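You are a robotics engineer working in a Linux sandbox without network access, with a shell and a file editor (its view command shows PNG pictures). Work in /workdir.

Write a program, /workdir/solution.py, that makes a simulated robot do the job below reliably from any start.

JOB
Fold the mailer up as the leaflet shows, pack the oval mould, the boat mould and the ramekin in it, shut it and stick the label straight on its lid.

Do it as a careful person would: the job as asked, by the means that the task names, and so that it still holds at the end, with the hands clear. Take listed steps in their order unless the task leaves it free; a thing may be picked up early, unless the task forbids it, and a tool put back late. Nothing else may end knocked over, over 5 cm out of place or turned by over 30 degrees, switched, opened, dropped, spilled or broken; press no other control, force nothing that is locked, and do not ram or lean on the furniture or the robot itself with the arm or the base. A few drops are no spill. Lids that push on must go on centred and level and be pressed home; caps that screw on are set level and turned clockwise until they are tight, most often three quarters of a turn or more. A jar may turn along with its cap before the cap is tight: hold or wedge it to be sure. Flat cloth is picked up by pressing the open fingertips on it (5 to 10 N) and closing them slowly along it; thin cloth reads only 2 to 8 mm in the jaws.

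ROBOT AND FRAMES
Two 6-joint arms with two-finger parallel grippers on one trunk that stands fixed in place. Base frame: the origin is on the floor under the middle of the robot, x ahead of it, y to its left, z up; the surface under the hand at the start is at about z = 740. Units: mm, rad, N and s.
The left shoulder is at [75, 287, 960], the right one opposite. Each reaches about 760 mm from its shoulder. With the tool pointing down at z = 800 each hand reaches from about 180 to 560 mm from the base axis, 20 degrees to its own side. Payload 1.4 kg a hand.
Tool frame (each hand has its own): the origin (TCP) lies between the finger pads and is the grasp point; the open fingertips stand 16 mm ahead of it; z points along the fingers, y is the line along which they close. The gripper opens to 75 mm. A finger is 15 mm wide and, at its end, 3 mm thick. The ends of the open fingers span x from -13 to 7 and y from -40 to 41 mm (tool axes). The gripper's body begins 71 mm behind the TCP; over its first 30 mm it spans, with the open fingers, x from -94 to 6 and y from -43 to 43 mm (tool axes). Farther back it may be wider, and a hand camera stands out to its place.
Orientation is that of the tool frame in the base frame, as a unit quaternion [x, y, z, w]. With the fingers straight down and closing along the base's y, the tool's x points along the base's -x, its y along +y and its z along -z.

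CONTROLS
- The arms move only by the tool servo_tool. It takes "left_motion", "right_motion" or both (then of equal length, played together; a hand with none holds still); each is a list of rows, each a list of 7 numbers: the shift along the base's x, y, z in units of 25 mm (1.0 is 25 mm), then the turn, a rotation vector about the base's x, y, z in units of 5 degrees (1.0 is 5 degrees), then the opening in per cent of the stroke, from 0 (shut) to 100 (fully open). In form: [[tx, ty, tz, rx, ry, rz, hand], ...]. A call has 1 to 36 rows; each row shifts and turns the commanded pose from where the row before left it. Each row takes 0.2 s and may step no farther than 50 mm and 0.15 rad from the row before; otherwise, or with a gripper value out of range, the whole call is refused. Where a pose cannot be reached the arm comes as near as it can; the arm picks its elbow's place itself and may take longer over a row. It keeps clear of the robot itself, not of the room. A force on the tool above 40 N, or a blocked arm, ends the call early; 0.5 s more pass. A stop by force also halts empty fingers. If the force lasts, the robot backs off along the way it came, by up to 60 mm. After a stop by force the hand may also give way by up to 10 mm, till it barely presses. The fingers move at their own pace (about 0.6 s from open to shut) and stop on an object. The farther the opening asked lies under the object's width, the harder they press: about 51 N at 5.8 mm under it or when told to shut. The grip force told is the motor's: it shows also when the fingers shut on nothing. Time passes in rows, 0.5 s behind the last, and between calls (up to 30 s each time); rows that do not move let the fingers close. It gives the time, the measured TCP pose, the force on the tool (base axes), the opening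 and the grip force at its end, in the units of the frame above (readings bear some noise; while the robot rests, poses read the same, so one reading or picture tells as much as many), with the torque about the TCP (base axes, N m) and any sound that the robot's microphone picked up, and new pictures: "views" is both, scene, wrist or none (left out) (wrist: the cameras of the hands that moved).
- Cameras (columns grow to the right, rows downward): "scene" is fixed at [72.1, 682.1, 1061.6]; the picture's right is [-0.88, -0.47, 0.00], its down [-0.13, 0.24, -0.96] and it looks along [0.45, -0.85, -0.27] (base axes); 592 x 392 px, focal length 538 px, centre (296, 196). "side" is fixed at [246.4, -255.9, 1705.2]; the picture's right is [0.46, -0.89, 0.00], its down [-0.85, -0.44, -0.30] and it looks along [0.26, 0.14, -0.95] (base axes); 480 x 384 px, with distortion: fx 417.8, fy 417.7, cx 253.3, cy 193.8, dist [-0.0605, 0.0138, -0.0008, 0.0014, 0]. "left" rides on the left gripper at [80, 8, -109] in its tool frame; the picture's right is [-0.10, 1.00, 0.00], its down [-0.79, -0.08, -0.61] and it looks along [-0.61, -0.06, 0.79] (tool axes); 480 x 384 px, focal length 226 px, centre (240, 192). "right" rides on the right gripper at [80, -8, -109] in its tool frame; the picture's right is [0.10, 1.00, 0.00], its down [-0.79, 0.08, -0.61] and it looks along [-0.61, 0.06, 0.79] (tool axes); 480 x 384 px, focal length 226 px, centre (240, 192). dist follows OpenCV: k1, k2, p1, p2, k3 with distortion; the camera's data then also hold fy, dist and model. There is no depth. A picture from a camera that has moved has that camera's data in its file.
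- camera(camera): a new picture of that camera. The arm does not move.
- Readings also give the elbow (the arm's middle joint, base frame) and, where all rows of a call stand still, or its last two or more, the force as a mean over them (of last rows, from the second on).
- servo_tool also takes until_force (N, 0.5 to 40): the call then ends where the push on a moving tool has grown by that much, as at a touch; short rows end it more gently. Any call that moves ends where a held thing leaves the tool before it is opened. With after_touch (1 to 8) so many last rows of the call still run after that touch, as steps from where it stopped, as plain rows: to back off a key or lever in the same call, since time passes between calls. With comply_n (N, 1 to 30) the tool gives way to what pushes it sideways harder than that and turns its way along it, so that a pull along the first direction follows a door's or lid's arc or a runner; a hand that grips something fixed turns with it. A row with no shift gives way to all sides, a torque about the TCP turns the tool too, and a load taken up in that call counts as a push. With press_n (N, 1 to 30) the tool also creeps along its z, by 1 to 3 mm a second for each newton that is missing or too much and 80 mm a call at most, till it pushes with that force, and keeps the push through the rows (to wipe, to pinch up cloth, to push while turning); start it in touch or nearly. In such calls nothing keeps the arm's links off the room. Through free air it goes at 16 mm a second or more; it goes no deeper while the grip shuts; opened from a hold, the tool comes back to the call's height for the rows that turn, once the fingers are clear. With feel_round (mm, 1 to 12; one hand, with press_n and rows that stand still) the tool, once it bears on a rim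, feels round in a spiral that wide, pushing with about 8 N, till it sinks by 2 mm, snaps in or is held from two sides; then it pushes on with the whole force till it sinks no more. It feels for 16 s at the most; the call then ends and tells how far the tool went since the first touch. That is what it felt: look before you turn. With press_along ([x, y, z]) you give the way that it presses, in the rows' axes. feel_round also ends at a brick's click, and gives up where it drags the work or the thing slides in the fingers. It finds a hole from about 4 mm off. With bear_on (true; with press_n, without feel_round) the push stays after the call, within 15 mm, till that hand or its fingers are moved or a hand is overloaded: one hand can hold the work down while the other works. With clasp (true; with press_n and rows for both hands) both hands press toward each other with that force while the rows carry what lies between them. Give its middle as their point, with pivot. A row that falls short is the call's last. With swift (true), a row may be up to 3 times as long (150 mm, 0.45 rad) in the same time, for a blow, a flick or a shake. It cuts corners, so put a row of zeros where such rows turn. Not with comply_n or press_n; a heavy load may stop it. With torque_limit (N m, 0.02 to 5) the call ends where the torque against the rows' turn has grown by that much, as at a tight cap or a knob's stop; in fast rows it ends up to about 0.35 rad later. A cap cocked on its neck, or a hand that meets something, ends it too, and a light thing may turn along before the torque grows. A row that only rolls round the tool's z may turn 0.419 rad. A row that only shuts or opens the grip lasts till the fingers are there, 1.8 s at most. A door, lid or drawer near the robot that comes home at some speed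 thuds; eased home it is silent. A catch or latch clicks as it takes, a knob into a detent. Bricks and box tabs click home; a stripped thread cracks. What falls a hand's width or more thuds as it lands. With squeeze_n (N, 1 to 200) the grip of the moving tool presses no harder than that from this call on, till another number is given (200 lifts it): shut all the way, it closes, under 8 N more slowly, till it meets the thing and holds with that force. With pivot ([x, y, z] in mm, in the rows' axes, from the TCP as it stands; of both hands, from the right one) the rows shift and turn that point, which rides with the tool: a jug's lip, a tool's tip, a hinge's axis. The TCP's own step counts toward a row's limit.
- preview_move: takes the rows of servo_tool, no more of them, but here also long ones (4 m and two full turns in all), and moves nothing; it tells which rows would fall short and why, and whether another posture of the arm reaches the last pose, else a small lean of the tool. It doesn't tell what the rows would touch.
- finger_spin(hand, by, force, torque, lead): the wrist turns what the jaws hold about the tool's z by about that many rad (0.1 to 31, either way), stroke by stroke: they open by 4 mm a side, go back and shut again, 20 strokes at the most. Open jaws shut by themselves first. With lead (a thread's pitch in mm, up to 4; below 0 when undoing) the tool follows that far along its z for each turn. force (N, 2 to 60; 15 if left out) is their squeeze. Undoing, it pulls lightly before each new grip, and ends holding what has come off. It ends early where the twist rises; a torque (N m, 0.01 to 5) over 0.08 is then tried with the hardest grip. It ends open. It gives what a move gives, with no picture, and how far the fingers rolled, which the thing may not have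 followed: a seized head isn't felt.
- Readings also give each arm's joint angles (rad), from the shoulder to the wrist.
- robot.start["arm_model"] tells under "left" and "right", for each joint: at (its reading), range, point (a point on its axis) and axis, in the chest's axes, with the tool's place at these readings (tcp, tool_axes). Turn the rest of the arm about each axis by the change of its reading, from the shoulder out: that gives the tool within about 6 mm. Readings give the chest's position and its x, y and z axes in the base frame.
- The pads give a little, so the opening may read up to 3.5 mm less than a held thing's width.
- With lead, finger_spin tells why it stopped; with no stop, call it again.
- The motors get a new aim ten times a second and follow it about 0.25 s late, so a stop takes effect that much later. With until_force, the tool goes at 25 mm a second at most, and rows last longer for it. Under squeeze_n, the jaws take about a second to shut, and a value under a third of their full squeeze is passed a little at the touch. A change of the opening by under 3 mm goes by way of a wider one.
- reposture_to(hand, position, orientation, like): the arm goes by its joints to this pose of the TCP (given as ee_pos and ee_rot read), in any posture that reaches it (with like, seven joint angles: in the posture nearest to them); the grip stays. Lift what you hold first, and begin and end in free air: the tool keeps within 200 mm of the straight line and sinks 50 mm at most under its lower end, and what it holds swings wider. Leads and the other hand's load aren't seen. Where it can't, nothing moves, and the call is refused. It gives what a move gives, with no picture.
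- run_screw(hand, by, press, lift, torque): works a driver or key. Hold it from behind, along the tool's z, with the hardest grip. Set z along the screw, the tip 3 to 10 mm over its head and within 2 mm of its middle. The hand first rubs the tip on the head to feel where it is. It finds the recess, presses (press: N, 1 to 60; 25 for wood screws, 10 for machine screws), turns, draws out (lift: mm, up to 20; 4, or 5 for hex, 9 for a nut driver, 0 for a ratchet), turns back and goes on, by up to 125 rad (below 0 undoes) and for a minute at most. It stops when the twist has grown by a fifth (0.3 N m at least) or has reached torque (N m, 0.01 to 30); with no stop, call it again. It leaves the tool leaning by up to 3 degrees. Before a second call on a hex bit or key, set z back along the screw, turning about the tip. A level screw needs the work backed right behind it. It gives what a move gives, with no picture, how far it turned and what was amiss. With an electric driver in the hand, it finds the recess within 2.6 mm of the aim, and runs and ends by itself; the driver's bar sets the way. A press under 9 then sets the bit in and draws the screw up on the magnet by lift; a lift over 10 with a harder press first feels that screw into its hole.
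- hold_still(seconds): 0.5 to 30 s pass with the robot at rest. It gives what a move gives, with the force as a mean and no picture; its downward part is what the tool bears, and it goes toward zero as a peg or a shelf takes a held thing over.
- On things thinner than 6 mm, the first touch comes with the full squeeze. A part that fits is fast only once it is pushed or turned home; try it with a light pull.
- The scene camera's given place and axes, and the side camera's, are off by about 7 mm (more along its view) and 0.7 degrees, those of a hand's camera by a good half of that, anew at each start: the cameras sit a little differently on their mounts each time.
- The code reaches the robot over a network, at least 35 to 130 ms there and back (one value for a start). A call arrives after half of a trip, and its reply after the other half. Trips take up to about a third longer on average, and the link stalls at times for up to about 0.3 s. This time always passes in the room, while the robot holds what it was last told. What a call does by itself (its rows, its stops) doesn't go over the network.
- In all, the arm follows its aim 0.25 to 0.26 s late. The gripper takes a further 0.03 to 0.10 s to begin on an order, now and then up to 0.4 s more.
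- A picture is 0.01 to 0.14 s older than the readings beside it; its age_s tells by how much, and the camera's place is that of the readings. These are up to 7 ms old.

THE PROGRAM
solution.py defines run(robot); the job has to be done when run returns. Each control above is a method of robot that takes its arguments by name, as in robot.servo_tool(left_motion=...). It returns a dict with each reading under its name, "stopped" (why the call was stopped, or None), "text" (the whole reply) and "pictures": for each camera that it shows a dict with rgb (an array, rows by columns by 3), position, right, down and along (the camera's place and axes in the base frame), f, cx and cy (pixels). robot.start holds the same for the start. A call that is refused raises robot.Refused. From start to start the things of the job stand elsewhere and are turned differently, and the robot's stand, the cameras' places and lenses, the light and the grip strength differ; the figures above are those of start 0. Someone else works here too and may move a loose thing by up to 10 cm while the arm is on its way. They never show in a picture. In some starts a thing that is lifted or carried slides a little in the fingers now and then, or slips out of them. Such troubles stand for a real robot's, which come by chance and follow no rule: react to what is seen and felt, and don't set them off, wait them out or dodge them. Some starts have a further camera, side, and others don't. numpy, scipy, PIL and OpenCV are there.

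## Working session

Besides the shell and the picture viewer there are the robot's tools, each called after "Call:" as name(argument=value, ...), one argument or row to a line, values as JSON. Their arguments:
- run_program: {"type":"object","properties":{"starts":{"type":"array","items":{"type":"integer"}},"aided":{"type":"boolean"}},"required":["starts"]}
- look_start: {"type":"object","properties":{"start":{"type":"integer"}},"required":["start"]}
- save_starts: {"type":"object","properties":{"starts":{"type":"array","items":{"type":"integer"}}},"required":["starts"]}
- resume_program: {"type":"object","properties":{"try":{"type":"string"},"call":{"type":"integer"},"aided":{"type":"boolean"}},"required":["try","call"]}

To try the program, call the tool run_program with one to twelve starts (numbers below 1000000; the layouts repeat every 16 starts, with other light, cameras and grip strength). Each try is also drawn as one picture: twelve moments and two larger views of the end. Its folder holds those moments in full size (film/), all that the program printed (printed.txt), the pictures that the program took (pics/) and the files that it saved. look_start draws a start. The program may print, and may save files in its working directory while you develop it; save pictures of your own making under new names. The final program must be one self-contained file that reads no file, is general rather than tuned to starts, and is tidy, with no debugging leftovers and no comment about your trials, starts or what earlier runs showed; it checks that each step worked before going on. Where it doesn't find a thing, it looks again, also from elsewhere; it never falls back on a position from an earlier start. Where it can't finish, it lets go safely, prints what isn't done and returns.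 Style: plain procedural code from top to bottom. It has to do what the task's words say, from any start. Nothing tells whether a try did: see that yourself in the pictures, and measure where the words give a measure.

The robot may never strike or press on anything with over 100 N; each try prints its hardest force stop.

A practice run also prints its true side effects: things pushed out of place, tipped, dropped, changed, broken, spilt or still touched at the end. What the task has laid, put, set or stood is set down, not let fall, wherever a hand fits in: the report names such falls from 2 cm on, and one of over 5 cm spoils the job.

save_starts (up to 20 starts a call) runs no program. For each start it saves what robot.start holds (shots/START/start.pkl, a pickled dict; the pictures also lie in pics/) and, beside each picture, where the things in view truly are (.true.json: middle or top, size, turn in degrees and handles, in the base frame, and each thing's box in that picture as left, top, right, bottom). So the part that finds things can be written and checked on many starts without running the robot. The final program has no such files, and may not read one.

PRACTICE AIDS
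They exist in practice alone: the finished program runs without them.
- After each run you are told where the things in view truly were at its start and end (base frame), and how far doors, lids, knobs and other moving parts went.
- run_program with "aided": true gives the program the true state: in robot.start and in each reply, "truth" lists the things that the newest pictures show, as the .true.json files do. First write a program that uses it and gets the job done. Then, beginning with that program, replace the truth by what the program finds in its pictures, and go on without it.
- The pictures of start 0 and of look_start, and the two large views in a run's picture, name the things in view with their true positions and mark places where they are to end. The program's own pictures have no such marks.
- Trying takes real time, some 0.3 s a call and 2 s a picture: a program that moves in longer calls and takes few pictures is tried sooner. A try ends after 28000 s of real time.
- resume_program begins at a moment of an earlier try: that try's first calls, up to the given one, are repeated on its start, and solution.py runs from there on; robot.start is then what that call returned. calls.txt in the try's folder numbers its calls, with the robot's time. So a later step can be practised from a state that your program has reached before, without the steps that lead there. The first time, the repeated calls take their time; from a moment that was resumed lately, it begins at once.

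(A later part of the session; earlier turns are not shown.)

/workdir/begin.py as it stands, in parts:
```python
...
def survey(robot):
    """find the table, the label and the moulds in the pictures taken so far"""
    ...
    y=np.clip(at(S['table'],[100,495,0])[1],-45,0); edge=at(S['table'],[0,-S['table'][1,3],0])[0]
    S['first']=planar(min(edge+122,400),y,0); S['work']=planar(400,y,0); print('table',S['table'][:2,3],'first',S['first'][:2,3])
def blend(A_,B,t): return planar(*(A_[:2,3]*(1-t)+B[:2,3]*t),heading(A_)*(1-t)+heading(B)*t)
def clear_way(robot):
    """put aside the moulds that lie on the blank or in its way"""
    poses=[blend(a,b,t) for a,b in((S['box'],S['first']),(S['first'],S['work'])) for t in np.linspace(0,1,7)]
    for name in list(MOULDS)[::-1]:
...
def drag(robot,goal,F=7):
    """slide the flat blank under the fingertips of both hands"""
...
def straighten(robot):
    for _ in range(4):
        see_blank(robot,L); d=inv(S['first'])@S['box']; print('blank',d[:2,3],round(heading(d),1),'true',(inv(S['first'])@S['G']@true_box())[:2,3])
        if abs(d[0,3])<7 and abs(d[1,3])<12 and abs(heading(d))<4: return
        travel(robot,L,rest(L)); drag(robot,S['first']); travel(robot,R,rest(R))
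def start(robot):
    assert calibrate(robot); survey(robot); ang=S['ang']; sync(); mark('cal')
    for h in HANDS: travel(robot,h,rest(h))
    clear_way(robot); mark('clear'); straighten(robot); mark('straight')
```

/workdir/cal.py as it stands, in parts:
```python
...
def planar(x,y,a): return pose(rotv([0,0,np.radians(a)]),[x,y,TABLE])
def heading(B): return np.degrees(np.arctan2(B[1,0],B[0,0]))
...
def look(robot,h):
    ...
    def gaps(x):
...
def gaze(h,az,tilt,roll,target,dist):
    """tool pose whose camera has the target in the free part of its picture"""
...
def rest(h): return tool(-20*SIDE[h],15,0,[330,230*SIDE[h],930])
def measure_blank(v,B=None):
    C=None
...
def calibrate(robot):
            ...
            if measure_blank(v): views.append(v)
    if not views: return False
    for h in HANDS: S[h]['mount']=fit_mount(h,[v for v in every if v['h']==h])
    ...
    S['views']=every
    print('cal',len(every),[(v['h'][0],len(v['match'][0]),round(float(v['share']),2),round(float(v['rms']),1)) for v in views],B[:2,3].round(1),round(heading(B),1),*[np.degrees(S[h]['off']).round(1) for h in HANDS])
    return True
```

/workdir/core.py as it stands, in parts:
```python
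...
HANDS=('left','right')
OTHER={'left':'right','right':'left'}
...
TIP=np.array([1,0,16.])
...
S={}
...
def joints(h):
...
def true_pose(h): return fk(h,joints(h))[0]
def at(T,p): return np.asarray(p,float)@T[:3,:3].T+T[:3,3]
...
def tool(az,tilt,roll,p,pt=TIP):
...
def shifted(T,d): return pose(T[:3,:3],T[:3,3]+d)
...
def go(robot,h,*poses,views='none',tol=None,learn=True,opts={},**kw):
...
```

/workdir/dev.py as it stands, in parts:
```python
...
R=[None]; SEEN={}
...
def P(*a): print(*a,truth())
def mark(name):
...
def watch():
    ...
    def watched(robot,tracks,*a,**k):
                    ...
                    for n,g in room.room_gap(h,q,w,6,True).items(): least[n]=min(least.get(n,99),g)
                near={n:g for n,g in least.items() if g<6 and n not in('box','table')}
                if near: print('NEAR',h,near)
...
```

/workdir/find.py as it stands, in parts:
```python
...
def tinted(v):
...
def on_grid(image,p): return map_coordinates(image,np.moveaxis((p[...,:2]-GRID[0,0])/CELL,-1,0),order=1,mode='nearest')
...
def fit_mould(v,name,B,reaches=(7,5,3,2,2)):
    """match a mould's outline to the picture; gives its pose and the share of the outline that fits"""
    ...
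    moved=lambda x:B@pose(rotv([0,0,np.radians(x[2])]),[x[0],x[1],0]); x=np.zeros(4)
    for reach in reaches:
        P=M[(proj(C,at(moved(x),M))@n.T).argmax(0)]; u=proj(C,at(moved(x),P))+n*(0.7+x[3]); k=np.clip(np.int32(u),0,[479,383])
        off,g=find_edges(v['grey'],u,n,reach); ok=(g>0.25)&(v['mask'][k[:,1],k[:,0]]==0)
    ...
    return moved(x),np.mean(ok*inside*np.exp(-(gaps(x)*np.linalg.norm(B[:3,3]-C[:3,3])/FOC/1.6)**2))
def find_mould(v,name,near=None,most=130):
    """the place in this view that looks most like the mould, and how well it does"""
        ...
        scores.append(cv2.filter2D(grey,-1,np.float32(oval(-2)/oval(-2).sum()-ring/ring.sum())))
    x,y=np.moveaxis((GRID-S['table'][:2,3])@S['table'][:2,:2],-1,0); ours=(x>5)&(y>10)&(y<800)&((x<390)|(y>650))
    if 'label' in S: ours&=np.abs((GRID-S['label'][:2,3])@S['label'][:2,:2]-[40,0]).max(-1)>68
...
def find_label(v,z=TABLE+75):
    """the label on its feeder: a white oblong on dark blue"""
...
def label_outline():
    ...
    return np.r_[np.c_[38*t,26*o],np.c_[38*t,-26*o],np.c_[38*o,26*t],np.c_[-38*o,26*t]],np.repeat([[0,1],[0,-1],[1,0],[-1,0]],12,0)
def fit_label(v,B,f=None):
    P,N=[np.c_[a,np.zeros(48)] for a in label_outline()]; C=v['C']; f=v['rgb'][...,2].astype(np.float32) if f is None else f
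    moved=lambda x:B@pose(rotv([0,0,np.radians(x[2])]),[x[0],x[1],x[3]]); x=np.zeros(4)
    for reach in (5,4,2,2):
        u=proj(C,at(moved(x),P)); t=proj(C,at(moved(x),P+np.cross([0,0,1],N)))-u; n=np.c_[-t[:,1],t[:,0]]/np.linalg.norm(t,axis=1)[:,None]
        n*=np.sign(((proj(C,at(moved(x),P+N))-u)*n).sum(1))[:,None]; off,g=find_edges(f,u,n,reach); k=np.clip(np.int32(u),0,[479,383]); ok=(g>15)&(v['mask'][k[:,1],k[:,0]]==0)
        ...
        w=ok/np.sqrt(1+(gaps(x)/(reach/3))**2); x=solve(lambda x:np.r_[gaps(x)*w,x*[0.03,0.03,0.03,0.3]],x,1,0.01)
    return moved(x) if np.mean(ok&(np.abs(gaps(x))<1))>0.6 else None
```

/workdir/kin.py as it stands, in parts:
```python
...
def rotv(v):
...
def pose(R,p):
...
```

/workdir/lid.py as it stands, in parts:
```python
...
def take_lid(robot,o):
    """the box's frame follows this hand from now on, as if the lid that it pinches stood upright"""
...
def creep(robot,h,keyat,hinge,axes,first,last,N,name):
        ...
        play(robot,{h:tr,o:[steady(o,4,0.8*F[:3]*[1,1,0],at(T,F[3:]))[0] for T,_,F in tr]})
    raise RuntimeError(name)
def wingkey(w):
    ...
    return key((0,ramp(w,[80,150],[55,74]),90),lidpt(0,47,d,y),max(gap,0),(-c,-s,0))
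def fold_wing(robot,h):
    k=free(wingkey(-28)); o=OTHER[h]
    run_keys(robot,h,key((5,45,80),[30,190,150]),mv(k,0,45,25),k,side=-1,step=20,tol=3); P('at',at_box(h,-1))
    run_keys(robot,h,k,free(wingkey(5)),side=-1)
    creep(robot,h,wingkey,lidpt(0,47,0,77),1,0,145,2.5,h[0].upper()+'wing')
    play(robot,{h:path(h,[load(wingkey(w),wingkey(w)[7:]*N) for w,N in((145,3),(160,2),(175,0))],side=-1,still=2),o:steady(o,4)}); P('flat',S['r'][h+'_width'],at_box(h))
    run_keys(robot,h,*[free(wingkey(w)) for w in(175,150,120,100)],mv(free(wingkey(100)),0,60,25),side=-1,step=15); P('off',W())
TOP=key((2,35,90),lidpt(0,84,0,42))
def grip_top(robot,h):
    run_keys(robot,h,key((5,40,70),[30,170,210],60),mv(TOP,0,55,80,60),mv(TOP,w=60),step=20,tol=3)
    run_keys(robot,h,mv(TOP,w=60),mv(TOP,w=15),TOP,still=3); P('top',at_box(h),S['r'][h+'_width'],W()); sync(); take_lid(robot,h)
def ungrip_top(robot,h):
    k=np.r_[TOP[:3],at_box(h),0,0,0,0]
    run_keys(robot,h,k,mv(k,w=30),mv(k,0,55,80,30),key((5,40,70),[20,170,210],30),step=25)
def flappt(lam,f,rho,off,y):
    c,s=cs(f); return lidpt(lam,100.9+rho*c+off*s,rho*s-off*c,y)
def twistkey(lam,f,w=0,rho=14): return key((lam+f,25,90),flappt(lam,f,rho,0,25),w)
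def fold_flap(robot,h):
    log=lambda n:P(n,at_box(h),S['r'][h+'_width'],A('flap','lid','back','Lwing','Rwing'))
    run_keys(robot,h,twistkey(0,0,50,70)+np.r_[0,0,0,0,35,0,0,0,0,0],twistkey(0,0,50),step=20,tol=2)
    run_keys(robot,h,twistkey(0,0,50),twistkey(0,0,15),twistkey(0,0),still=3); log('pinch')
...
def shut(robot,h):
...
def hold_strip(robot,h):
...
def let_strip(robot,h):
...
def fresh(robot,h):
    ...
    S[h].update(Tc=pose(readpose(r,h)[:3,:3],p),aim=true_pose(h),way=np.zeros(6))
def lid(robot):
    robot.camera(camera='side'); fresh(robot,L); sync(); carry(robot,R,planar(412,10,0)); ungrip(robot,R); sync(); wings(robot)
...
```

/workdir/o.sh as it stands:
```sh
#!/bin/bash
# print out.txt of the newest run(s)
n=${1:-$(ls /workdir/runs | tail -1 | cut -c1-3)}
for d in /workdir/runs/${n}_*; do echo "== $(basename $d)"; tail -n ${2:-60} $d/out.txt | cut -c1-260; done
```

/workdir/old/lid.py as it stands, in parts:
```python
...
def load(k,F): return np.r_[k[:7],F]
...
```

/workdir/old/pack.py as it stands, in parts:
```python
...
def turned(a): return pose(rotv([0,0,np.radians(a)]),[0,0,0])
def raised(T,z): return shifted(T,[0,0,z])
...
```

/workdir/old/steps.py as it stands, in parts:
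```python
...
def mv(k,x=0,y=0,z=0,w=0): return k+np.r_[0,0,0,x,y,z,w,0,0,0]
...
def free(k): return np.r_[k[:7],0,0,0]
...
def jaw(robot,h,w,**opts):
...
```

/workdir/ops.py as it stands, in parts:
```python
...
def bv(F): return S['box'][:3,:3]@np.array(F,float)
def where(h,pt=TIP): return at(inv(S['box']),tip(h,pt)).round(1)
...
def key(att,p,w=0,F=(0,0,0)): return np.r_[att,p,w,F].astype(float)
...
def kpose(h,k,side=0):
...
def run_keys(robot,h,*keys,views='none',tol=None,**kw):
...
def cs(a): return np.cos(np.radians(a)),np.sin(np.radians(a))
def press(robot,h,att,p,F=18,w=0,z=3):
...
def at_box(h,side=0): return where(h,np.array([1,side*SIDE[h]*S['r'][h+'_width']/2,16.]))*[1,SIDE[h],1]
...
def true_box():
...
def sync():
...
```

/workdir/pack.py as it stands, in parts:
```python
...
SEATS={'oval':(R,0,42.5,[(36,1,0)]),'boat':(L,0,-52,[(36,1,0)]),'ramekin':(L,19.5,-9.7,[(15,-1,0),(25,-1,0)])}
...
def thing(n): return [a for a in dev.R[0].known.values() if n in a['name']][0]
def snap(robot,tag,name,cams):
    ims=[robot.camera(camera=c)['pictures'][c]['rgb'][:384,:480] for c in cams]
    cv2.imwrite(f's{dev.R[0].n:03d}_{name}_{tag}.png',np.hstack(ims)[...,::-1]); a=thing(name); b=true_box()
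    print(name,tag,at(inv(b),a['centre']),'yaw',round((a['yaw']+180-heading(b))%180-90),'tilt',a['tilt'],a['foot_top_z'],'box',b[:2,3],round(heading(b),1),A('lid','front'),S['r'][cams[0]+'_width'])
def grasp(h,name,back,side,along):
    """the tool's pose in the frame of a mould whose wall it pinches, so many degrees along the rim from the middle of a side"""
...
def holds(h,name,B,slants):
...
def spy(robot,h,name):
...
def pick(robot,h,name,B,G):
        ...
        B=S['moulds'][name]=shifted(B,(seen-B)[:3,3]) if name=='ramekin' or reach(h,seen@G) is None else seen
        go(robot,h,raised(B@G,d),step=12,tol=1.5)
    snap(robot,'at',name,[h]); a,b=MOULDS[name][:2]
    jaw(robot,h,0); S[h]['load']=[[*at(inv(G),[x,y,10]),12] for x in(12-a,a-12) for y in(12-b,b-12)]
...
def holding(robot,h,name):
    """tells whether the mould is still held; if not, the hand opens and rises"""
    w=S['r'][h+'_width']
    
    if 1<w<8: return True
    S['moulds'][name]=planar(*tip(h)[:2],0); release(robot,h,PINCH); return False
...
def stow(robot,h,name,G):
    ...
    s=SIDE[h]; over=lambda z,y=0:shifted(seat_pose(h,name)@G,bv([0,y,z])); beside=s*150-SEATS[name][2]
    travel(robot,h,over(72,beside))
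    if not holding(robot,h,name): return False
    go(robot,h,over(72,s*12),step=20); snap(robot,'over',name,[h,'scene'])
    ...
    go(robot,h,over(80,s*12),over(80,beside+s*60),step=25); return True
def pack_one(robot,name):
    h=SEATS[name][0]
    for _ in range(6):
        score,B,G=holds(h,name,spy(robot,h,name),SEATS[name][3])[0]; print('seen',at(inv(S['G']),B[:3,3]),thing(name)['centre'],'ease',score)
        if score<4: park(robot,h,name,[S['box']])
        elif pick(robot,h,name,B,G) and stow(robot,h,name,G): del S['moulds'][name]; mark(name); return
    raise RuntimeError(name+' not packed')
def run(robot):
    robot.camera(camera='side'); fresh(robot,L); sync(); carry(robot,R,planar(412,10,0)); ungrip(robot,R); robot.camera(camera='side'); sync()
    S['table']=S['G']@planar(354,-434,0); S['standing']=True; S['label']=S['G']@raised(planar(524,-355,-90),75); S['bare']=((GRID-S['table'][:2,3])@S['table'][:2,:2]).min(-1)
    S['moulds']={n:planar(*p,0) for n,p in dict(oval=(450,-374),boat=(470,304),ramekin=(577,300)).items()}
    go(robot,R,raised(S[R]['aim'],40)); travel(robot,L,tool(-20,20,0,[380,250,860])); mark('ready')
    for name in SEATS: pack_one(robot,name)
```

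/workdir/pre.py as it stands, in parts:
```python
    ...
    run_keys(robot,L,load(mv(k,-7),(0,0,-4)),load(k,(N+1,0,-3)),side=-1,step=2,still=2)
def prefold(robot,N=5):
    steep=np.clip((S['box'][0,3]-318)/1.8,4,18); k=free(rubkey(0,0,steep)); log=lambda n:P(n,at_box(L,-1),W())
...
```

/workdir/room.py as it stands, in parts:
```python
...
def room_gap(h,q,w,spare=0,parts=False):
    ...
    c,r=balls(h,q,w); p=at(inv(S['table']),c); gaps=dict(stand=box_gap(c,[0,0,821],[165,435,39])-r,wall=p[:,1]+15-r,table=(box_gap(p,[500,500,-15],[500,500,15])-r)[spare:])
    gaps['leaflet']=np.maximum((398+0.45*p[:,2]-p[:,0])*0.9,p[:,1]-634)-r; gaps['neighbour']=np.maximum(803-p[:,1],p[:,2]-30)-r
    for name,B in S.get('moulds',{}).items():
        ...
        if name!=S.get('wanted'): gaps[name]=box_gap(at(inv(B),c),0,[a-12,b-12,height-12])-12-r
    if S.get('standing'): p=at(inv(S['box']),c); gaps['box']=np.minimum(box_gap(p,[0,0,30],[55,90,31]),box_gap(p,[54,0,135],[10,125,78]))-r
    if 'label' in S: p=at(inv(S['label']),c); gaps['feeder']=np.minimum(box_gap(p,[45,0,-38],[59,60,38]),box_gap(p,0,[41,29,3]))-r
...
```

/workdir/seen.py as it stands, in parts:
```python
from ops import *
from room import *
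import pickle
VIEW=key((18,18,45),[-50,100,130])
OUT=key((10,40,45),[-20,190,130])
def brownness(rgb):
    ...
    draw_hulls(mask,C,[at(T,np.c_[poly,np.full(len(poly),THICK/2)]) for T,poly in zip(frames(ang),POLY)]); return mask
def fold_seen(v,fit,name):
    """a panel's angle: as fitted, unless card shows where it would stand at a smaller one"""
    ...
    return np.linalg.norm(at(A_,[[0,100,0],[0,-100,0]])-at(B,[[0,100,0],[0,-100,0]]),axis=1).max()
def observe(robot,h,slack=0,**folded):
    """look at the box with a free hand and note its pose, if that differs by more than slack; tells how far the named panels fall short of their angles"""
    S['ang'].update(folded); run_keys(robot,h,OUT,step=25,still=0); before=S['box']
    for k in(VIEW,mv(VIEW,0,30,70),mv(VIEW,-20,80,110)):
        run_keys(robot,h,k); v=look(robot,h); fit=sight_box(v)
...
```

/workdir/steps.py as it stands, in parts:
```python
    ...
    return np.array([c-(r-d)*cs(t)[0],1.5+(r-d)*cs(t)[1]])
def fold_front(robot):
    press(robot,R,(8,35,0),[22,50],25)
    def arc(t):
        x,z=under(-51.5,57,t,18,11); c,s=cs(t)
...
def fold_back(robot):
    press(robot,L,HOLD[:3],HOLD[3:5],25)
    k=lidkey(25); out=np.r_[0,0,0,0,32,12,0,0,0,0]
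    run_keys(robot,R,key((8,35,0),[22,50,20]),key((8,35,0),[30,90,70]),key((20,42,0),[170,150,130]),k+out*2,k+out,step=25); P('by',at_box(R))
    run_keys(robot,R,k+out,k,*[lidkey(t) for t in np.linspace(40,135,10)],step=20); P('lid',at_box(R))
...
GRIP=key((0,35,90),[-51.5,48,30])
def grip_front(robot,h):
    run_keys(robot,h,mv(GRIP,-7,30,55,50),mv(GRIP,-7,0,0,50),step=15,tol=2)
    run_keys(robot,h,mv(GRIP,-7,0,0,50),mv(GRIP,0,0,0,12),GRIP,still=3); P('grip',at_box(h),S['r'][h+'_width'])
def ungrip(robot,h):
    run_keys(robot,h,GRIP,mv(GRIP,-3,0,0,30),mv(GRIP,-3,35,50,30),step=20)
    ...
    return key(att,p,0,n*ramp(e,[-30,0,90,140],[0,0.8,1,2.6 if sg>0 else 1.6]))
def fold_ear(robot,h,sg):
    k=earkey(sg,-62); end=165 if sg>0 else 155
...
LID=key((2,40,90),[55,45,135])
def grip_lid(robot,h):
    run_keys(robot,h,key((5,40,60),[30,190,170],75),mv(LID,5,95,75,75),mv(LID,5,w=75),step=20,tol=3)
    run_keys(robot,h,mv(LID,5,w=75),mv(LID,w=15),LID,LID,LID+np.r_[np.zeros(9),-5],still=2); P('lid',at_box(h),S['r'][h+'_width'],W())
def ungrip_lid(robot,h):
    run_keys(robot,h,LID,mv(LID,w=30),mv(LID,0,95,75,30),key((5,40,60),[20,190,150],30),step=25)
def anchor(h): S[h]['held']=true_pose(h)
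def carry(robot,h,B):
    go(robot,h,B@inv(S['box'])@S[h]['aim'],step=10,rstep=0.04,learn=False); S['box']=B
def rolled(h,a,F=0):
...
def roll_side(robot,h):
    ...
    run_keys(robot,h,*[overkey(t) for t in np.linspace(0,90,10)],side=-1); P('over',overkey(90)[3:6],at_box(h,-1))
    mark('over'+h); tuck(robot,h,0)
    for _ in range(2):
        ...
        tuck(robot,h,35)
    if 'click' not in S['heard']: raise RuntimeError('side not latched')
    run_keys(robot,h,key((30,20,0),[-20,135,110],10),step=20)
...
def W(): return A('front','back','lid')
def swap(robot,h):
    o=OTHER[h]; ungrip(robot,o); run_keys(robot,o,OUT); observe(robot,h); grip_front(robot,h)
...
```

```bash
cd /workdir && python3 - <<'EE'
s=open('seen.py').read()
s=s.replace("def observe(robot,h,slack=0,**folded):","def observe(robot,h,slack=0,view=VIEW,**folded):").replace("for k in(VIEW,mv(VIEW,0,30,70),mv(VIEW,-20,80,110)):","for k in(view,mv(VIEW,0,30,70),mv(VIEW,-20,80,110)):").replace("OUT=key(","FLANK=key((5,25,90),[-20,110,130])\nOUT=key(",1)
open('seen.py','w').write(s)

s=open('steps.py').read()
s=s.replace('''def fold_front(robot):
    press(robot,R,(8,35,0),[22,50],25)
''','''def fold_front(robot):
    """press the front wall, which the left fingers straddle, nearly flat into the box, so that it springs back to upright"""
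''')
s=s.replace('''    press(robot,L,HOLD[:3],HOLD[3:5],25)
    k=lidkey(25)''','''    """swing the lid over from behind, then slide down to the back wall and press that nearly flat"""
    k=lidkey(25)''')
s=s.replace("run_keys(robot,R,key((8,35,0),[22,50,20]),key((8,35,0),[30,90,70]),key((20,42,0),[170,150,130])","run_keys(robot,R,key((8,35,0),[30,150,90]),key((20,42,0),[170,165,130])")
a=s.index('def grip_front'); b=s.index('def ungrip(')
s=s[:a]+'''def on_card(h): return 1<S['r'][h+'_width']<4.5
def grip_front(robot,h):
    for _ in range(3):
        run_keys(robot,h,mv(GRIP,-7,30,55,50),mv(GRIP,-7,0,0,50),step=15,tol=2)
        run_keys(robot,h,mv(GRIP,-7,0,0,50),mv(GRIP,0,0,0,12),GRIP,still=3); P('grip',at_box(h),S['r'][h+'_width'])
        if on_card(h): return
        ungrip(robot,h); observe(robot,h)
    raise RuntimeError('the fingers miss the front wall')
'''+s[b:]
a=s.index('def grip_lid'); b=s.index('def ungrip_lid(')
s=s[:a]+'''def grip_lid(robot,h):
    for _ in range(3):
        run_keys(robot,h,key((5,40,60),[30,190,170],75),mv(LID,5,95,75,75),mv(LID,5,w=75),step=20,tol=3)
        run_keys(robot,h,mv(LID,5,w=75),mv(LID,w=15),LID,LID,load(LID,(0,0,-5)),still=2); P('lid',at_box(h),S['r'][h+'_width'],W())
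        if on_card(h): return
        ungrip_lid(robot,h); observe(robot,h)
    raise RuntimeError('the fingers miss the lid')
'''+s[b:]
s=s.replace("def fold_ear(robot,h,sg):","def sweep_ear(robot,h,sg):").replace("mark('over'+h); ","").replace("'side not latched'","'the '+h+' side wall does not latch'")
s=s[:s.index('def swap')]+'''def locate(robot,h,**folded):
    """look at the box that no hand holds, and fetch it back if it has left its place"""
    short=observe(robot,h,**folded)
    if apart(S['box'],S['work'])>35: grip_front(robot,h); carry(robot,h,S['work']); ungrip(robot,h); observe(robot,h)
    return short
def swap(robot,h):
    """this hand takes the front wall over from the other"""
    o=OTHER[h]; ungrip(robot,o); run_keys(robot,o,OUT); observe(robot,h); grip_front(robot,h)
    if apart(S['box'],S['work'])>15: carry(robot,h,S['work'])
    observe(robot,o)
def fold_walls(robot):
    observe(robot,R,front=68,back=27); press(robot,R,(8,35,0),[22,50],25); astride=key((18,20,90),[-88,24,38],45)
    for _ in range(3):
        fold_front(robot)
        if observe(robot,L,front=84,fearL=-38,fearR=-38)<14: break
        run_keys(robot,L,mv(astride,0,40,80),mv(astride,z=50),astride,side=-1,step=15)
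    else: raise RuntimeError('the front wall does not stay up')
    press(robot,L,HOLD[:3],HOLD[3:5],25); run_keys(robot,R,key((8,35,0),[22,50,20]),key((8,35,0),[30,90,70]),step=25); mark('front')
    for _ in range(3):
        fold_back(robot)
        if observe(robot,R,back=87,bearL=-35,bearR=-35)<14: mark('back'); return
    raise RuntimeError('the back wall does not stay up')
def fold_ear(robot,h,sg):
    name=('bear' if sg>0 else 'fear')+h[0].upper()
    for _ in range(3):
        sweep_ear(robot,h,sg)
        if observe(robot,h,view=VIEW if sg>0 else FLANK,**{name:87})<20: mark(name); return
    raise RuntimeError('an ear does not stay in')
def fold_ears(robot):
    grip_front(robot,R); run_keys(robot,L,mv(HOLD,z=15),mv(HOLD,-20,20,80)); S['work'][0,3]=390; carry(robot,R,S['work']); observe(robot,L,front=89,back=90)
    grip_lid(robot,L); ungrip(robot,R); observe(robot,R); fold_ear(robot,R,1)
    grip_lid_from(robot,R); fold_ear(robot,L,1)
    grip_front(robot,L); ungrip_lid(robot,R); observe(robot,R); fold_ear(robot,R,-1)
    swap(robot,R); fold_ear(robot,L,-1)
def fold_side(robot,h):
    t=h[0].upper(); anchor(OTHER[h]); roll_side(robot,h)
    if observe(robot,h,**{name+t:90 for name in('outer','top','inner','fear','bear')})>25: raise RuntimeError('the '+h+' side wall does not stay up')
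    mark('side'+t)
def fold_sides(robot):
    fold_side(robot,L); swap(robot,L); fold_side(robot,R)
'''
s=s.replace("grip_lid_from(robot,R);","ungrip_lid(robot,L); locate(robot,R); grip_lid(robot,R); observe(robot,L);")
open('steps.py','w').write(s)

s=open('lid.py').read()
a=s.index('def grip_top'); b=s.index('def ungrip_top')
s=s[:a]+'''def grip_top(robot,h):
    for _ in range(3):
        run_keys(robot,h,key((5,40,70),[30,170,210],60),mv(TOP,0,55,80,60),mv(TOP,w=60),step=20,tol=3)
        run_keys(robot,h,mv(TOP,w=60),mv(TOP,w=15),TOP,still=3); P('top',at_box(h),S['r'][h+'_width'],W())
        if on_card(h): return
        ungrip_top(robot,h); observe(robot,h)
    raise RuntimeError('the fingers miss the lid')
'''+s[b:]
s=s.replace("def fold_wing(","def bend_wing(").replace("def fold_flap(","def twist_flap(").replace("raise RuntimeError(name)","raise RuntimeError('a wing of the lid does not bend')")
s=s[:s.index('def lid(robot)')]+'''def fold_wing(robot,h):
    """fold a wing of the lid, which the other hand holds"""
    observe(robot,h)
    for _ in range(3):
        take_lid(robot,OTHER[h]); bend_wing(robot,h)
        if observe(robot,h,**{'wing'+h[0].upper():93})<15: mark('wing'+h[0].upper()); return
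    raise RuntimeError('a wing of the lid does not stay in')
def fold_wings(robot):
    locate(robot,R); grip_top(robot,R); fold_wing(robot,L)
    grip_top(robot,L); ungrip_top(robot,R); fold_wing(robot,R); ungrip_top(robot,L)
def shut_lid(robot):
    locate(robot,L); hold_strip(robot,L); observe(robot,R); mark('strip'); over=key((0,30,80),[45,150,235],50)
    for _ in range(3):
        run_keys(robot,R,OUT,over,step=25); twist_flap(robot,R); run_keys(robot,R,key((30,30,80),[-40,150,220]),step=25)
        if observe(robot,R,flap=58)<25: break
    else: raise RuntimeError('the tuck flap does not stay bent')
    mark('flap'); run_keys(robot,R,OUT,mv(over,35,w=25),step=25); shut(robot,R); let_strip(robot,L); run_keys(robot,L,OUT)
    if observe(robot,R,lid=90,flap=90,wingL=90,wingR=90,back=88)>12: raise RuntimeError('the lid is not shut')
    mark('shut')
'''
open('lid.py','w').write(s)

s=open('room.py').read()
s=s.replace("np.maximum(803-p[:,1],p[:,2]-30)-r","np.max([803-p[:,1],on_grid(S['bare'],c)-5,p[:,2]-30],0)-r")
s=s.replace("gaps['box']=np.minimum(box_gap(p,[0,0,30],[55,90,31]),box_gap(p,[54,0,135],[10,125,78]))-r","gaps['box']=box_gap(p,[0,0,30],[55,90,31])-r\n    if S.get('standing') and not S['ang'].get('lid'): gaps['lid']=box_gap(p,[54,0,135],[10,125,78])-r")
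open('room.py','w').write(s)
s=open('dev.py').read().replace("('box','table')","('box','lid','table')"); open('dev.py','w').write(s)

s=open('find.py').read()
s=s.replace("ours=(x>5)&(y>10)&(y<800)&((x<390)|(y>650))","ours=(x>5)&(y>10)&((y<800)|(S['bare']>10))&((x<390)|(y>650))")
s=s.replace("def fit_label(v,B,f=None):","def fit_label(v,B,reaches=(5,4,2,2),least=0.6):").replace("f=v['rgb'][...,2].astype(np.float32) if f is None else f","f=v['rgb'][...,2].astype(np.float32)").replace("for reach in (5,4,2,2):\n        u=proj(C,at(moved(x),P)); t=","for reach in reaches:\n        u=proj(C,at(moved(x),P)); t=").replace("<1))>0.6 else None","<1))>least else None")
open('find.py','w').write(s)

s=open('pack.py').read()
a=s.index('def snap'); b=s.index('def grasp')
s=s[:a]+'''def snap(robot,tag,name,cams):
    if not dev.R[0].known: return
    a=thing(name); b=true_box()
    print(name,tag,at(inv(b),a['centre']),'yaw',round((a['yaw']+180-heading(b))%180-90),'tilt',a['tilt'],a['foot_top_z'],S['r'][cams[0]+'_width'])
'''+s[b:]
s=s.replace("go(robot,h,raised(B@G,d),step=12,tol=1.5)","go(robot,h,raised(B@G,max(d,9)),step=12,tol=2)").replace("    snap(robot,'at',name,[h]); a,b","    go(robot,h,raised(B@G,1),step=4,tol=1.5); snap(robot,'at',name,[h]); a,b").replace("    w=S['r'][h+'_width']\n    \n    if 1<w<8","    if 1<S['r'][h+'_width']<8")
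s=s.replace("travel(robot,h,over(72,beside))\n","travel(robot,h,over(72,beside)); observe(robot,OTHER[h],slack=9)\n")
s=s[:s.index('def pack_one')]+'''def pack_one(robot,name):
    h=SEATS[name][0]
    for _ in range(6):
        score,B,G=holds(h,name,spy(robot,h,name),SEATS[name][3])[0]; print('seen',B[:2,3],'ease',score)
        if score<4: park(robot,h,name,[S['box']])
        elif pick(robot,h,name,B,G) and stow(robot,h,name,G):
            del S['moulds'][name]; locate(robot,h); B,share=fit_mould(tinted(S['view']),name,S['box']@shifted(turned(0),[*SEATS[name][1:3],THICK])); print('packed',name,share,(inv(S['box'])@B)[:2,3]); mark(name); return
    raise RuntimeError('the '+name+' cannot be packed')
def pack_moulds(robot):
    S['work']=shifted(S['work'],[22,10,0]); carry(robot,L,S['work']); ungrip(robot,L); S['standing']=True; run_keys(robot,L,OUT); locate(robot,R)
    for name in SEATS:
        if name=='boat': locate(robot,L)
        pack_one(robot,name)
'''
s=s.replace("from room import *\n","")
open('pack.py','w').write(s)

s=open('begin.py').read()
s=s.replace("S['first']=planar(min(edge+122,400),y,0); S['work']=planar(400,y,0);","S['first']=planar(min(edge+122,390),y,0); S['work']=planar(min(edge+155,390),y,0);")
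s=s.replace("(S['first'],S['work']))","(S['first'],planar(395,S['work'][1,3],0)))")
s=s.replace("print('blank',d[:2,3],round(heading(d),1),'true',(inv(S['first'])@S['G']@true_box())[:2,3])","print('blank',d[:2,3],round(heading(d),1))")
s=s.replace("drag(robot,S['first'])","drag(robot,blend(S['box'],S['first'],1.15))")
s=s.replace("    assert calibrate(robot); survey(robot); ang=S['ang']; sync(); mark('cal')","    calibrate(robot); survey(robot); gauge(); mark('cal')").replace("def start(","def gauge():\n    if dev.R[0].known: S['G']=S['box']@inv(true_box())\ndef prepare(")
open('begin.py','w').write(s)
s=open('cal.py').read()
s=s.replace("if not views: return False","if not views: raise RuntimeError('the mailer is not to be seen')").replace("for h in HANDS])\n    return True","for h in HANDS])"); open('cal.py','w').write(s)

s=open('pre.py').read()
s=s[:s.index('def prefold')]+'''def lift_base(robot,N):
    """raise the blank's front half about the back crease; tells whether the fingers then hold the front wall"""
    steep=np.clip((S['box'][0,3]-318)/1.8,4,18); k=free(rubkey(0,0,steep)); log=lambda n:P(n,at_box(L,-1),W())
    travel(robot,L,kpose(L,mv(k,-3,0,70),-1)[0],75); travel(robot,R,kpose(R,mv(PIN,z=55))[0],0); press(robot,R,PIN[:3],PIN[3:5],24)
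    touch_edge(robot,k,N); run_keys(robot,L,*[rubkey(t,N,steep) for t in(0,2,4,8,16,25)],side=-1,step=6); log('up')
    run_keys(robot,L,*[rubkey(t,n,steep) for t,n in((25,N),(16,N),(9,N-1))],mv(k,-7,0,22),side=-1,step=6)
    touch_edge(robot,k,N-1); log('touch'); run_keys(robot,L,*[rubkey(t,N,steep) for t in(0,2,4,8,14,20)],liftkey(35),side=-1,step=6); log('on')
    run_keys(robot,L,*[liftkey(t) for t in np.linspace(35,62,6)],heldkey(66,25),heldkey(66,10),heldkey(66,0),side=-1,step=10,still=3); P('pinch',at_box(L,-1),S['r']['left_width'],W())
    run_keys(robot,R,mv(PIN,z=12),key((0,42,70),[105,90,70]),key((5,40,90),[60,150,130]),step=20)
    return on_card(L)
def prefold(robot):
    """bend the front wall up by lifting the base with it and laying the base down again"""
    for N in(5,6.5,4,6):
        straighten(robot); mark('straight')
        if lift_base(robot,N): break
        travel(robot,R,rest(R))
    else: raise RuntimeError('the front edge cannot be lifted')
    run_keys(robot,L,*[heldkey(t,0) for t in np.linspace(66,0,8)],side=-1,step=12); P('down',at_box(L,-1),W())
    S['box']=shifted(S['box'],bv([7,0,0])); carry(robot,L,S['work']); mark('pre')
'''
open('pre.py','w').write(s)
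s=open('begin.py').read().replace("mark('clear'); straighten(robot); mark('straight')","mark('clear')"); open('begin.py','w').write(s)
EE
cat > label.py <<'EE'
from pre import *
def pinch_pose(B,x,z,y=0):
    """the tool's pose for a flat pinch at the near end of a label that lies along B's x"""
    Rm=rotv([0,np.radians(36),0])@tool(-30,90,-90,[0,0,0])[:3,:3]; return B@pose(Rm,np.array([x,y,z])-Rm@TIP)
HELD=inv(pinch_pose(np.eye(4),0,0))@pose(rotv([0,np.radians(36),0]),[0,0,0])@pose(np.eye(3),[29,0,0])
def tell(name):
    if not dev.R[0].known: return
    a=thing('label'); b=true_box(); print(name,at(inv(b),a['centre']),'yaw',round(a['yaw']+90-heading(b)),a['tilt'],a['foot_top_z'],'tip',where(R),where(L),b[:2,3])
def keep(v,name,B):
    im=v['rgb'].copy()
    for u in proj(v['C'],at(B,np.c_[label_outline()[0],np.zeros(48)])): cv2.circle(im,tuple(np.int32(u+0.5)),0,(255,0,0),-1)
    cv2.imwrite(name+'.png',im[...,::-1]); pickle.dump((v,B),open(name+'.pkl','wb'))
def seek_label(robot):
    last=S['label'][:3,3]; az=np.degrees(np.arctan2(last[1]+300,last[0]-60))
    for tilt,dist in((15,230),(5,300)):
        travel(robot,R,gaze(R,az,tilt,0,last,dist),75); B=find_label(look(robot,R))
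        if B is not None: S['label']=B; return
    raise RuntimeError('the label is not to be seen')
def take_label(robot):
    """pinch the end of the label that stands out of the feeder and peel the label off"""
    for _ in range(3):
        seek_label(robot); B=S['label']; travel(robot,R,pinch_pose(B,-75,70,10),24); go(robot,R,pinch_pose(B,-62,18,8),step=15)
        B=fit_label(look(robot,R),B,(9,5,4,2,2))
        if B is None: go(robot,R,pinch_pose(S['label'],-75,70,10)); print('no refit'); continue
        print('refit',(inv(S['label'])@B)[:3,3],heading(inv(S['label'])@B))
        go(robot,R,pinch_pose(B,-44,5),step=10,tol=1.5); go(robot,R,pinch_pose(B,-29,4),step=5,tol=1); jaw(robot,R,0)
        go(robot,R,pinch_pose(B,-27,20),pinch_pose(B,-28,45),pinch_pose(B,-40,80),step=6); go(robot,R,pinch_pose(B,-85,80),step=15); tell('taken')
        if fit_label(look(robot,R),B) is None: return
        jaw(robot,R,24)
    raise RuntimeError('the label does not come off the feeder')
ABOVE=key((-4,20,90),[40,40,170])
def lay_label(robot):
    """touch the label's far end to the lid, roll the rest down, and draw the fingers out while the other hand pins it"""
    spot=lambda:S['box']@shifted(np.eye(4),[0,-20,61]); arc=lambda a:pinch_pose(spot(),28-57*cs(a)[0],57*cs(a)[1]+6); a=(-4,28,90); aside=key(a,[40,130,140])
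    observe(robot,L,slack=9); run_keys(robot,L,OUT,aside); travel(robot,R,raised(arc(38),45)); go(robot,R,raised(arc(38),14),step=12,tol=1); tell('over')
    run_keys(robot,L,aside,ABOVE,step=25); v=look(robot,L); share,B,_,_=sight_box(v); due=(B@inv(S['box']) if share>0.35 else np.eye(4))@true_pose(R)@HELD; keep(v,'held',due)
    seen=fit_label(v,due,(14,9,5,3,2),0.3); trim=np.eye(4)
    if seen is not None: d=inv(due)@seen; trim=HELD@inv(shifted(turned(heading(d)),[d[0,3],d[1,3],0]))@inv(HELD); print('trim',share,d[:3,3],heading(d))
    go(robot,R,raised(arc(38),10)@trim,step=5,tol=1); go(robot,R,*[arc(t)@trim for t in(38,28,16,4)],step=4); tell('laid')
    press(robot,L,a,[26,-20],14,z=60); jaw(robot,R,8); T=S[R]['aim']
    go(robot,R,shifted(T,bv([-24,0,0])),step=2); tell('out'); go(robot,R,shifted(T,bv([-35,-40,50])),step=15); travel(robot,R,rest(R))
    for x in(9,-9,-28):
        run_keys(robot,L,key(a,[at_box(L)[0],-20,72]),key(a,[x,-20,72]),key(a,[x,-20,60]),key(a,[x,-20,60],0,(0,0,-9)),step=6,still=2)
    run_keys(robot,L,key(a,[-28,-20,75]),ABOVE,step=20); v=look(robot,L); share,B,_,_=sight_box(v); due=B@inv(S['box'])@spot(); keep(v,'stuck',due); seen=fit_label(v,due,(14,9,5,3,2)); tell('end')
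    run_keys(robot,L,ABOVE,aside,step=25)
    if seen is None: raise RuntimeError('the label is not seen on the lid')
    print('label',(inv(due)@seen)[:3,3],heading(inv(due)@seen))
def stick_label(robot):
    take_label(robot); mark('label'); lay_label(robot)
EE
cat > chain.py <<'EE'
from label import *
STEPS=[prepare,prefold,fold_walls,fold_ears,fold_sides,pack_moulds,fold_wings,shut_lid,stick_label]
def whole(robot,first=0):
    if first: fresh(robot,L); fresh(robot,R)
    for step in STEPS[first:]: step(robot); mark('_'+step.__name__)
    for h in HANDS: travel(robot,h,rest(h))
    robot.camera(camera='scene'); print('DONE')
for k,step in enumerate(STEPS): globals()['from_'+step.__name__]=lambda robot,k=k:whole(robot,k)
def t(robot):
    S['ang']={**{n+t:90 for t in 'LR' for n in('outer','top','inner','fear','bear')},'front':89,'back':90}; whole(robot,5)
EE
python3 -c "import chain" && ./mk.sh chain t 095_start8 sideR
```

```text
resume call 317
```

Call:
resume_program(
  try="095_start8",
  call=317,
  aided=true,
)

```text
start 8: the program ran to its end; ended at 583 s after 17 calls; force stops 1, the hardest at 40 N; side effects: none; picture: runs/096_start8/film.png
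truly, at the start (base frame, mm): mailer middle [275.0, -117.0, 741.0], turned -90.0 degrees; oval mould middle [281.0, -426.0, 749.0], turned -66.0 degrees; mailer inside top [279.0, -117.0, 743.0], turned -90.0 degrees; boat mould middle [511.0, 170.0, 748.0], turned 128.0 degrees; ramekin middle [419.0, 116.0, 751.0], turned -2.0 degrees; label middle [448.0, -364.0, 815.0], turned -71.0 degrees; plain silver cup middle [268.0, 375.0, 753.0], turned -141.0 degrees; fluted gold cup middle [344.0, 375.0, 753.0], turned -141.0 degrees; plain silver cup middle [268.0, 450.0, 753.0], turned -154.0 degrees; mailer right wall top middle [276.0, -267.0, 741.0], turned to -0.0 degrees (shut 90.0, open 0.0); fluted gold cup middle [344.0, 450.0, 753.0], turned -154.0 degrees; mailer right outer wall middle [276.0, -234.0, 741.0], turned to -0.0 degrees (shut 90.0, open 0.0); mailer right inner wall middle [276.0, -298.0, 741.0], turned to -0.0 degrees (shut 90.0, open 0.0); plain silver cup middle [268.0, 300.0, 753.0], turned -128.0 degrees; mailer right back ear middle [355.0, -224.0, 741.0], turned to 0.0 degrees (shut 90.0, open 0.0); fluted gold cup middle [344.0, 300.0, 753.0], turned -128.0 degrees
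truly, at the end (base frame, mm): mailer middle [392.0, -50.0, 742.0], turned -90.0 degrees; oval mould middle [281.0, -426.0, 749.0], turned -66.0 degrees; mailer inside top [396.0, -50.0, 743.0], turned -90.0 degrees; boat mould middle [511.0, 170.0, 748.0], turned 128.0 degrees; ramekin middle [414.0, 219.0, 751.0], turned -61.0 degrees; label middle [448.0, -364.0, 815.0], turned -71.0 degrees; mailer left inner wall middle [390.0, 131.0, 742.0], turned to 0.0 degrees (shut 90.0, open 0.0); mailer left wall top middle [391.0, 100.0, 742.0], turned to 1.1 degrees (shut 90.0, open 0.0); mailer left front ear middle [327.0, 57.0, 766.0], turned to -0.6 degrees (shut 90.0, open 0.0); mailer left outer wall middle [391.0, 67.0, 742.0], turned to 0.0 degrees (shut 90.0, open 0.0); mailer left back ear middle [468.0, 58.0, 753.0], turned to 0.2 degrees (shut 90.0, open 0.0); fluted gold cup middle [344.0, 300.0, 753.0], turned -128.0 degrees; mailer left lid wing middle [541.0, 49.0, 785.0], turned to 0.4 degrees (shut 90.0, open 0.0); plain silver cup middle [268.0, 300.0, 753.0], turned -128.0 degrees; mailer right front ear middle [329.0, -158.0, 766.0], turned to -0.6 degrees (shut 90.0, open 0.0); fluted gold cup middle [344.0, 375.0, 753.0], turned -141.0 degrees
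truly, parts that move: mailer right wall top turns from 90 (shut) to 0 (open) degrees: -0 at the start, -0 to 0.5 on the way, 0.3 at the end; mailer right outer wall turns from 90 (shut) to 0 (open) degrees: -0 at the start, -0 to 1.6 on the way, 0 at the end; mailer right inner wall turns from 90 (shut) to 0 (open) degrees: -0 at the start, -0.1 to -0 on the way, -0.1 at the end; mailer right back ear turns from 90 (shut) to 0 (open) degrees: 0 at the start, 0 to 0.1 on the way, 0.1 at the end; mailer front wall turns from 90 (shut) to 0 (open) degrees: 68.5 at the start, 61.7 to 140.2 on the way, 64.7 at the end; mailer left front ear turns from 90 (shut) to 0 (open) degrees: 0 at the start, -11.1 to 1.4 on the way, -0.6 at the end; mailer left outer wall turns from 90 (shut) to 0 (open) degrees: 0.8 at the start, -0.2 to 0.8 on the way, 0 at the end; mailer right front ear turns from 90 (shut) to 0 (open) degrees: 0.1 at the start, -11.1 to 0.1 on the way, -0.6 at the end
```

```bash
cd /workdir && ./o.sh "" 300 | grep -v "swing\|creep" | sed 's/ @\[.*//' | cut -c1-150
```

```text
== 096_start8
334 obs right 0.24 moved [-34.4  -4.2] 0.1 err [-13.3  15.7] -0.1  front~77 back~81 outerL~69
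334 Traceback (most recent call last):
  File "/workdir/dev.py", line 21, in launch
    try: fn(robot)
         ~~^^^^^^^
  File "/workdir/chain.py", line 10, in t
    S['ang']={**{n+t:90 for t in 'LR' for n in('outer','top','inner','fear','bear')},'front':89,'back':90}; whole(robot,5)
                                                                                                            ~~~~~^^^^^^^^^
  File "/workdir/chain.py", line 5, in whole
    for step in STEPS[first:]: step(robot); mark('_'+step.__name__)
                               ~~~~^^^^^^^
  File "/workdir/pack.py", line 99, in pack_moulds
    S['work']=shifted(S['work'],[22,10,0]); carry(robot,L,S['work']); ungrip(robot,L); S['standing']=True; run_keys(robot,L,OUT); locate(robot,R)
                                                                                                                                  ~~~~~~^^^^^^^^^
  File "/workdir/steps.py", line 114, in locate
    short=observe(robot,h,**folded)
  File "/workdir/seen.py", line 49, in observe
    if fit[0]<=0.35: raise RuntimeError('the mailer is not to be seen')
                     ^^^^^^^^^^^^^^^^^^^^^^^^^^^^^^^^^^^^^^^^^^^^^^^^^^
RuntimeError: the mailer is not to be seen

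334 MARK end
334 END real 21 cpu 7 sim None
```

```bash
cd /workdir && python3 - <<'EE'
import json,glob
for k in(0,8):
    seen={}
    for f in glob.glob(f'shots/{k}/pics/*.true.json'):
        d=json.load(open(f)); d=d if isinstance(d,list) else d.get('things',d)
        for a in d: seen[a['name']]=a
    print({n:(a['centre'],a.get('yaw')) for n,a in seen.items() if not n.startswith('mailer ')})
EE
ls pics/S*.pkl; cat t3.py | head -30
```

```text
{'mailer': ([385.0, -49.0, 741.0], -116.0), 'oval mould': ([408.0, -349.0, 749.0], 83.0), 'boat mould': ([366.0, 231.0, 748.0], 139.0), 'ramekin': ([589.0, 131.0, 751.0], 111.0), 'label': ([522.0, -366.0, 815.0], -82.0)}
{'mailer': ([275.0, -117.0, 741.0], -90.0), 'oval mould': ([281.0, -426.0, 749.0], -66.0), 'boat mould': ([511.0, 170.0, 748.0], 128.0), 'ramekin': ([419.0, 116.0, 751.0], -2.0), 'label': ([448.0, -364.0, 815.0], -71.0), 'plain silver cup': ([268.0, 300.0, 753.0], -128.0), 'fluted gold cup': ([344.0, 300.0, 753.0], -128.0)}
pics/S0.pkl
pics/S12.pkl
pics/S15.pkl
pics/S3.pkl
pics/S4.pkl
pics/S6.pkl
pics/S8.pkl
pics/S9.pkl
from pack import *
import time,pickle
np.set_printoptions(precision=0,suppress=True)
ims=[]
for s in (0,3,4,6,8,9,12,15):
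    S.clear(); S.update(pickle.load(open(f'/workdir/pics/S{s}.pkl','rb'))); t0=time.time(); B0=S['box']; e=at(S['table'],[0,-S['table'][1,3],0])[0]
    y0=np.clip(at(S['table'],[100,775,0])[1]-280,-45,0); stops=np.array([[B0[0,3],B0[1,3],heading(B0)],[e+90,y0,0],[400,y0,0]]); poses=[planar(*a+(b-a)*t) for a,b in zip(stops,stops[1:]) for t in np.linspace(0,1,7)]
    im=np.dstack([np.uint8(S['bare']>0)*90]*3); im[swept(GRID,poses)<0]+=np.uint8([0,40,80]); im[blank_gap((GRID-B0[:2,3])@B0[:2,:2])<0]+=np.uint8([0,40,60])
    def draw(n,B,c): cv2.polylines(im,[np.int32((at(B,mould_points(n)[:72])[:,1::-1]-GRID[0,0,::-1])/CELL)],True,c)
    out=[]
    for n in list(MOULDS)[::-1]:
        B=S['moulds'][n]; S['wanted']=n; h=SEATS[n][0]; g=swept(at(B,mould_points(n)),poses).min(); draw(n,B,(255,255,255)); o=f'{n} gap {g:.0f}'
        if g<10:
            S['standing']=False; W_=best(holds(h,n,B,SLANTS)); sc=W_[0][0]
            try: B=S['moulds'][n]=parking(h,n,W_,poses)[2]; draw(n,B,(0,255,0)); o+=f' pick {sc:.0f} -> {B[:2,3]} g {swept(at(B,mould_points(n)),poses).min():.0f}'
            except RuntimeError: o+=' NONE'
        out.append(o)
    S['box']=poses[-1]; S['standing']=True
    for n in MOULDS:
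        S['wanted']=n; h=SEATS[n][0]; sc=holds(h,n,S['moulds'][n],SEATS[n][3])[0][0]; o=f'{n[0]} {sc:.0f}'
        if sc<4:
            W_=best(holds(h,n,S['moulds'][n],SLANTS)); sc=W_[0][0]; o+=f' stage {sc:.0f}'
            try: B=parking(h,n,W_,poses[-1:])[2]; draw(n,B,(0,255,255))
            except RuntimeError: o+=' NONE'
        out.append(o); del S['moulds'][n]
    print(s,round(e),' | '.join(out),round(time.time()-t0)); ims.append(im[:200,20:370][::-1,::-1])
cv2.imwrite('pics/o.png',np.vstack([np.hstack(ims[:4]),np.hstack(ims[4:])]))
```

```bash
cd /workdir && cat > dry.py <<'EE'
import sys,pickle,builtins,time,traceback,types
import chain,core,dev,room,begin,seen,pack,label,lid,steps,pre,ops,cal,find
from chain import *
MODS=(chain,core,room,begin,seen,pack,label,lid,steps,pre,ops,cal,find); REP={}
def put(name,f):
    for m in MODS: setattr(m,name,f)
def who():
    f=sys._getframe(2)
    while f.f_code.co_name in('go','run_keys','travel','both','press','push','settle','fplay','carry'): f=f.f_back
    return f.f_code.co_name
def note(k,v): k=(who(),k); REP[k]=min(REP.get(k,1e9),round(v))
def fplay(robot,tracks,*a,**k):
    n=max(map(len,tracks.values())); q={h:joints(h) for h in HANDS}; w={h:S[h]['grip'] for h in HANDS}
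    for i in [*range(0,n,2),n-1]:
        for h,t in tracks.items():
            T,w[h],F=t[min(i,len(t)-1)]; q[h],e=ik(h,T,q[h]); read=q[h]-S[h]['off']; over=np.maximum(read-HI,LO-read).max()
            if e>2: note(h[0]+' reach',-e)
            if over>0.01: note(h[0]+' limit',-np.degrees(over))
            for name,g in room_gap(h,q[h],w[h],6,True).items():
                if g<6 and name not in('box','lid'): note(h[0]+' '+name,g)
        g=arms_gap(L,q[L],w[L],balls(R,q[R],w[R]))
        if g<0: note('arms',g)
    for h,t in tracks.items():
        S[h].update(q=q[h]-S[h]['off']-sag(h,q[h]),aim=t[-1][0],grip=t[-1][1],F=t[-1][2]); S['r'][h+'_width']=max(t[-1][1],2.5)
    S['heard']=['click']; return S['r']
def fjaw(robot,h,w): S[h]['grip']=w; S['r'][h+'_width']=max(w,2.5); S['heard']=['click']; return w,0
put('play',fplay); put('jaw',fjaw); put('settle',lambda *a:None); put('look',lambda r,h:{}); put('P',lambda *a:None); put('W',lambda:''); put('A',lambda *a:''); put('mark',lambda n:None)
put('sight_box',lambda v:(1,S['box'],S['ang'],None)); put('audit',lambda *a:None); put('fold_seen',lambda v,f,n:S['ang'][n]); put('tinted',lambda v:v); put('keep',lambda *a:None)
put('find_mould',lambda v,n,*a:(1,S['moulds'][n])); put('fit_mould',lambda v,n,B,*a:(B,1)); put('find_label',lambda v:S['label']); put('fit_label',lambda v,B,*a:B if a else None); put('measure_blank',lambda v,B:v.update(C=B,seen=np.eye(4)) or True)
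dev.R[0]=types.SimpleNamespace(known={},n=0); out=print; builtins.print=lambda *a,**k:None
for s in sys.argv[1:]:
    S.clear(); S.update(pickle.load(open(f'/workdir/pics/S{s.rstrip("f")}.pkl','rb'))); REP.clear(); t0=time.time(); S['ang']={}; S['wanted']=None
    if s[-1]=='f': S['table'][0,3]=354; S['box'][0,3]=440
    y=np.clip(at(S['table'],[100,495,0])[1],-45,0); edge=at(S['table'],[0,-S['table'][1,3],0])[0]; S['first']=planar(min(edge+122,390),y,0); S['work']=planar(min(edge+155,390),y,0)
    for h in HANDS: S[h]['aim']=true_pose(h)
    try:
        for h in HANDS: travel(None,h,rest(h))
        clear_way(None)
        for step in STEPS[1:]: step(None)
        for h in HANDS: travel(None,h,rest(h))
    except Exception: out(traceback.format_exc()[-500:])
    out('==',s,round(edge),round(y),round(time.time()-t0),'; '.join(f'{a}:{b} {v}' for (a,b),v in REP.items()))
EE
(OPENBLAS_NUM_THREADS=1 python3 dry.py 8 0 9f > d1.txt 2>&1 &  OPENBLAS_NUM_THREADS=1 python3 dry.py 12 15 3 > d2.txt 2>&1; wait); cat d1.txt d2.txt | cut -c1-1500
```

```text
(no output)
```

```bash
cd /workdir && sed -i 's/; out=print; builtins/; out=sys.stdout.write; out=lambda *a:sys.stdout.write(" ".join(map(str,a))+"\\n"); builtins/' dry.py && time (OPENBLAS_NUM_THREADS=1 python3 -u dry.py 8 0 9f > d1.txt 2>&1 &  OPENBLAS_NUM_THREADS=1 python3 -u dry.py 12 15 3 > d2.txt 2>&1; wait); cat d1.txt d2.txt | cut -c1-1500
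```

```text
real	0m1.088s
user	0m1.786s
sys	0m0.175s
```

```bash
cd /workdir && ls -la dry.py d1.txt; python3 -u dry.py 8; echo rc $?; tail -c 600 dry.py
```

```text
-rw-r--r-- 1 agent agent    0 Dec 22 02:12 d1.txt
-rw-r--r-- 1 agent agent 3043 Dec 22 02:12 dry.py
rc 1
table'][0,3]=354; S['box'][0,3]=440
    y=np.clip(at(S['table'],[100,495,0])[1],-45,0); edge=at(S['table'],[0,-S['table'][1,3],0])[0]; S['first']=planar(min(edge+122,390),y,0); S['work']=planar(min(edge+155,390),y,0)
    for h in HANDS: S[h]['aim']=true_pose(h)
    try:
        for h in HANDS: travel(None,h,rest(h))
        clear_way(None)
        for step in STEPS[1:]: step(None)
        for h in HANDS: travel(None,h,rest(h))
    except Exception: out(traceback.format_exc()[-500:])
    out('==',s,round(edge),round(y),round(time.time()-t0),'; '.join(f'{a}:{b} {v}' for (a,b),v in REP.items()))
```

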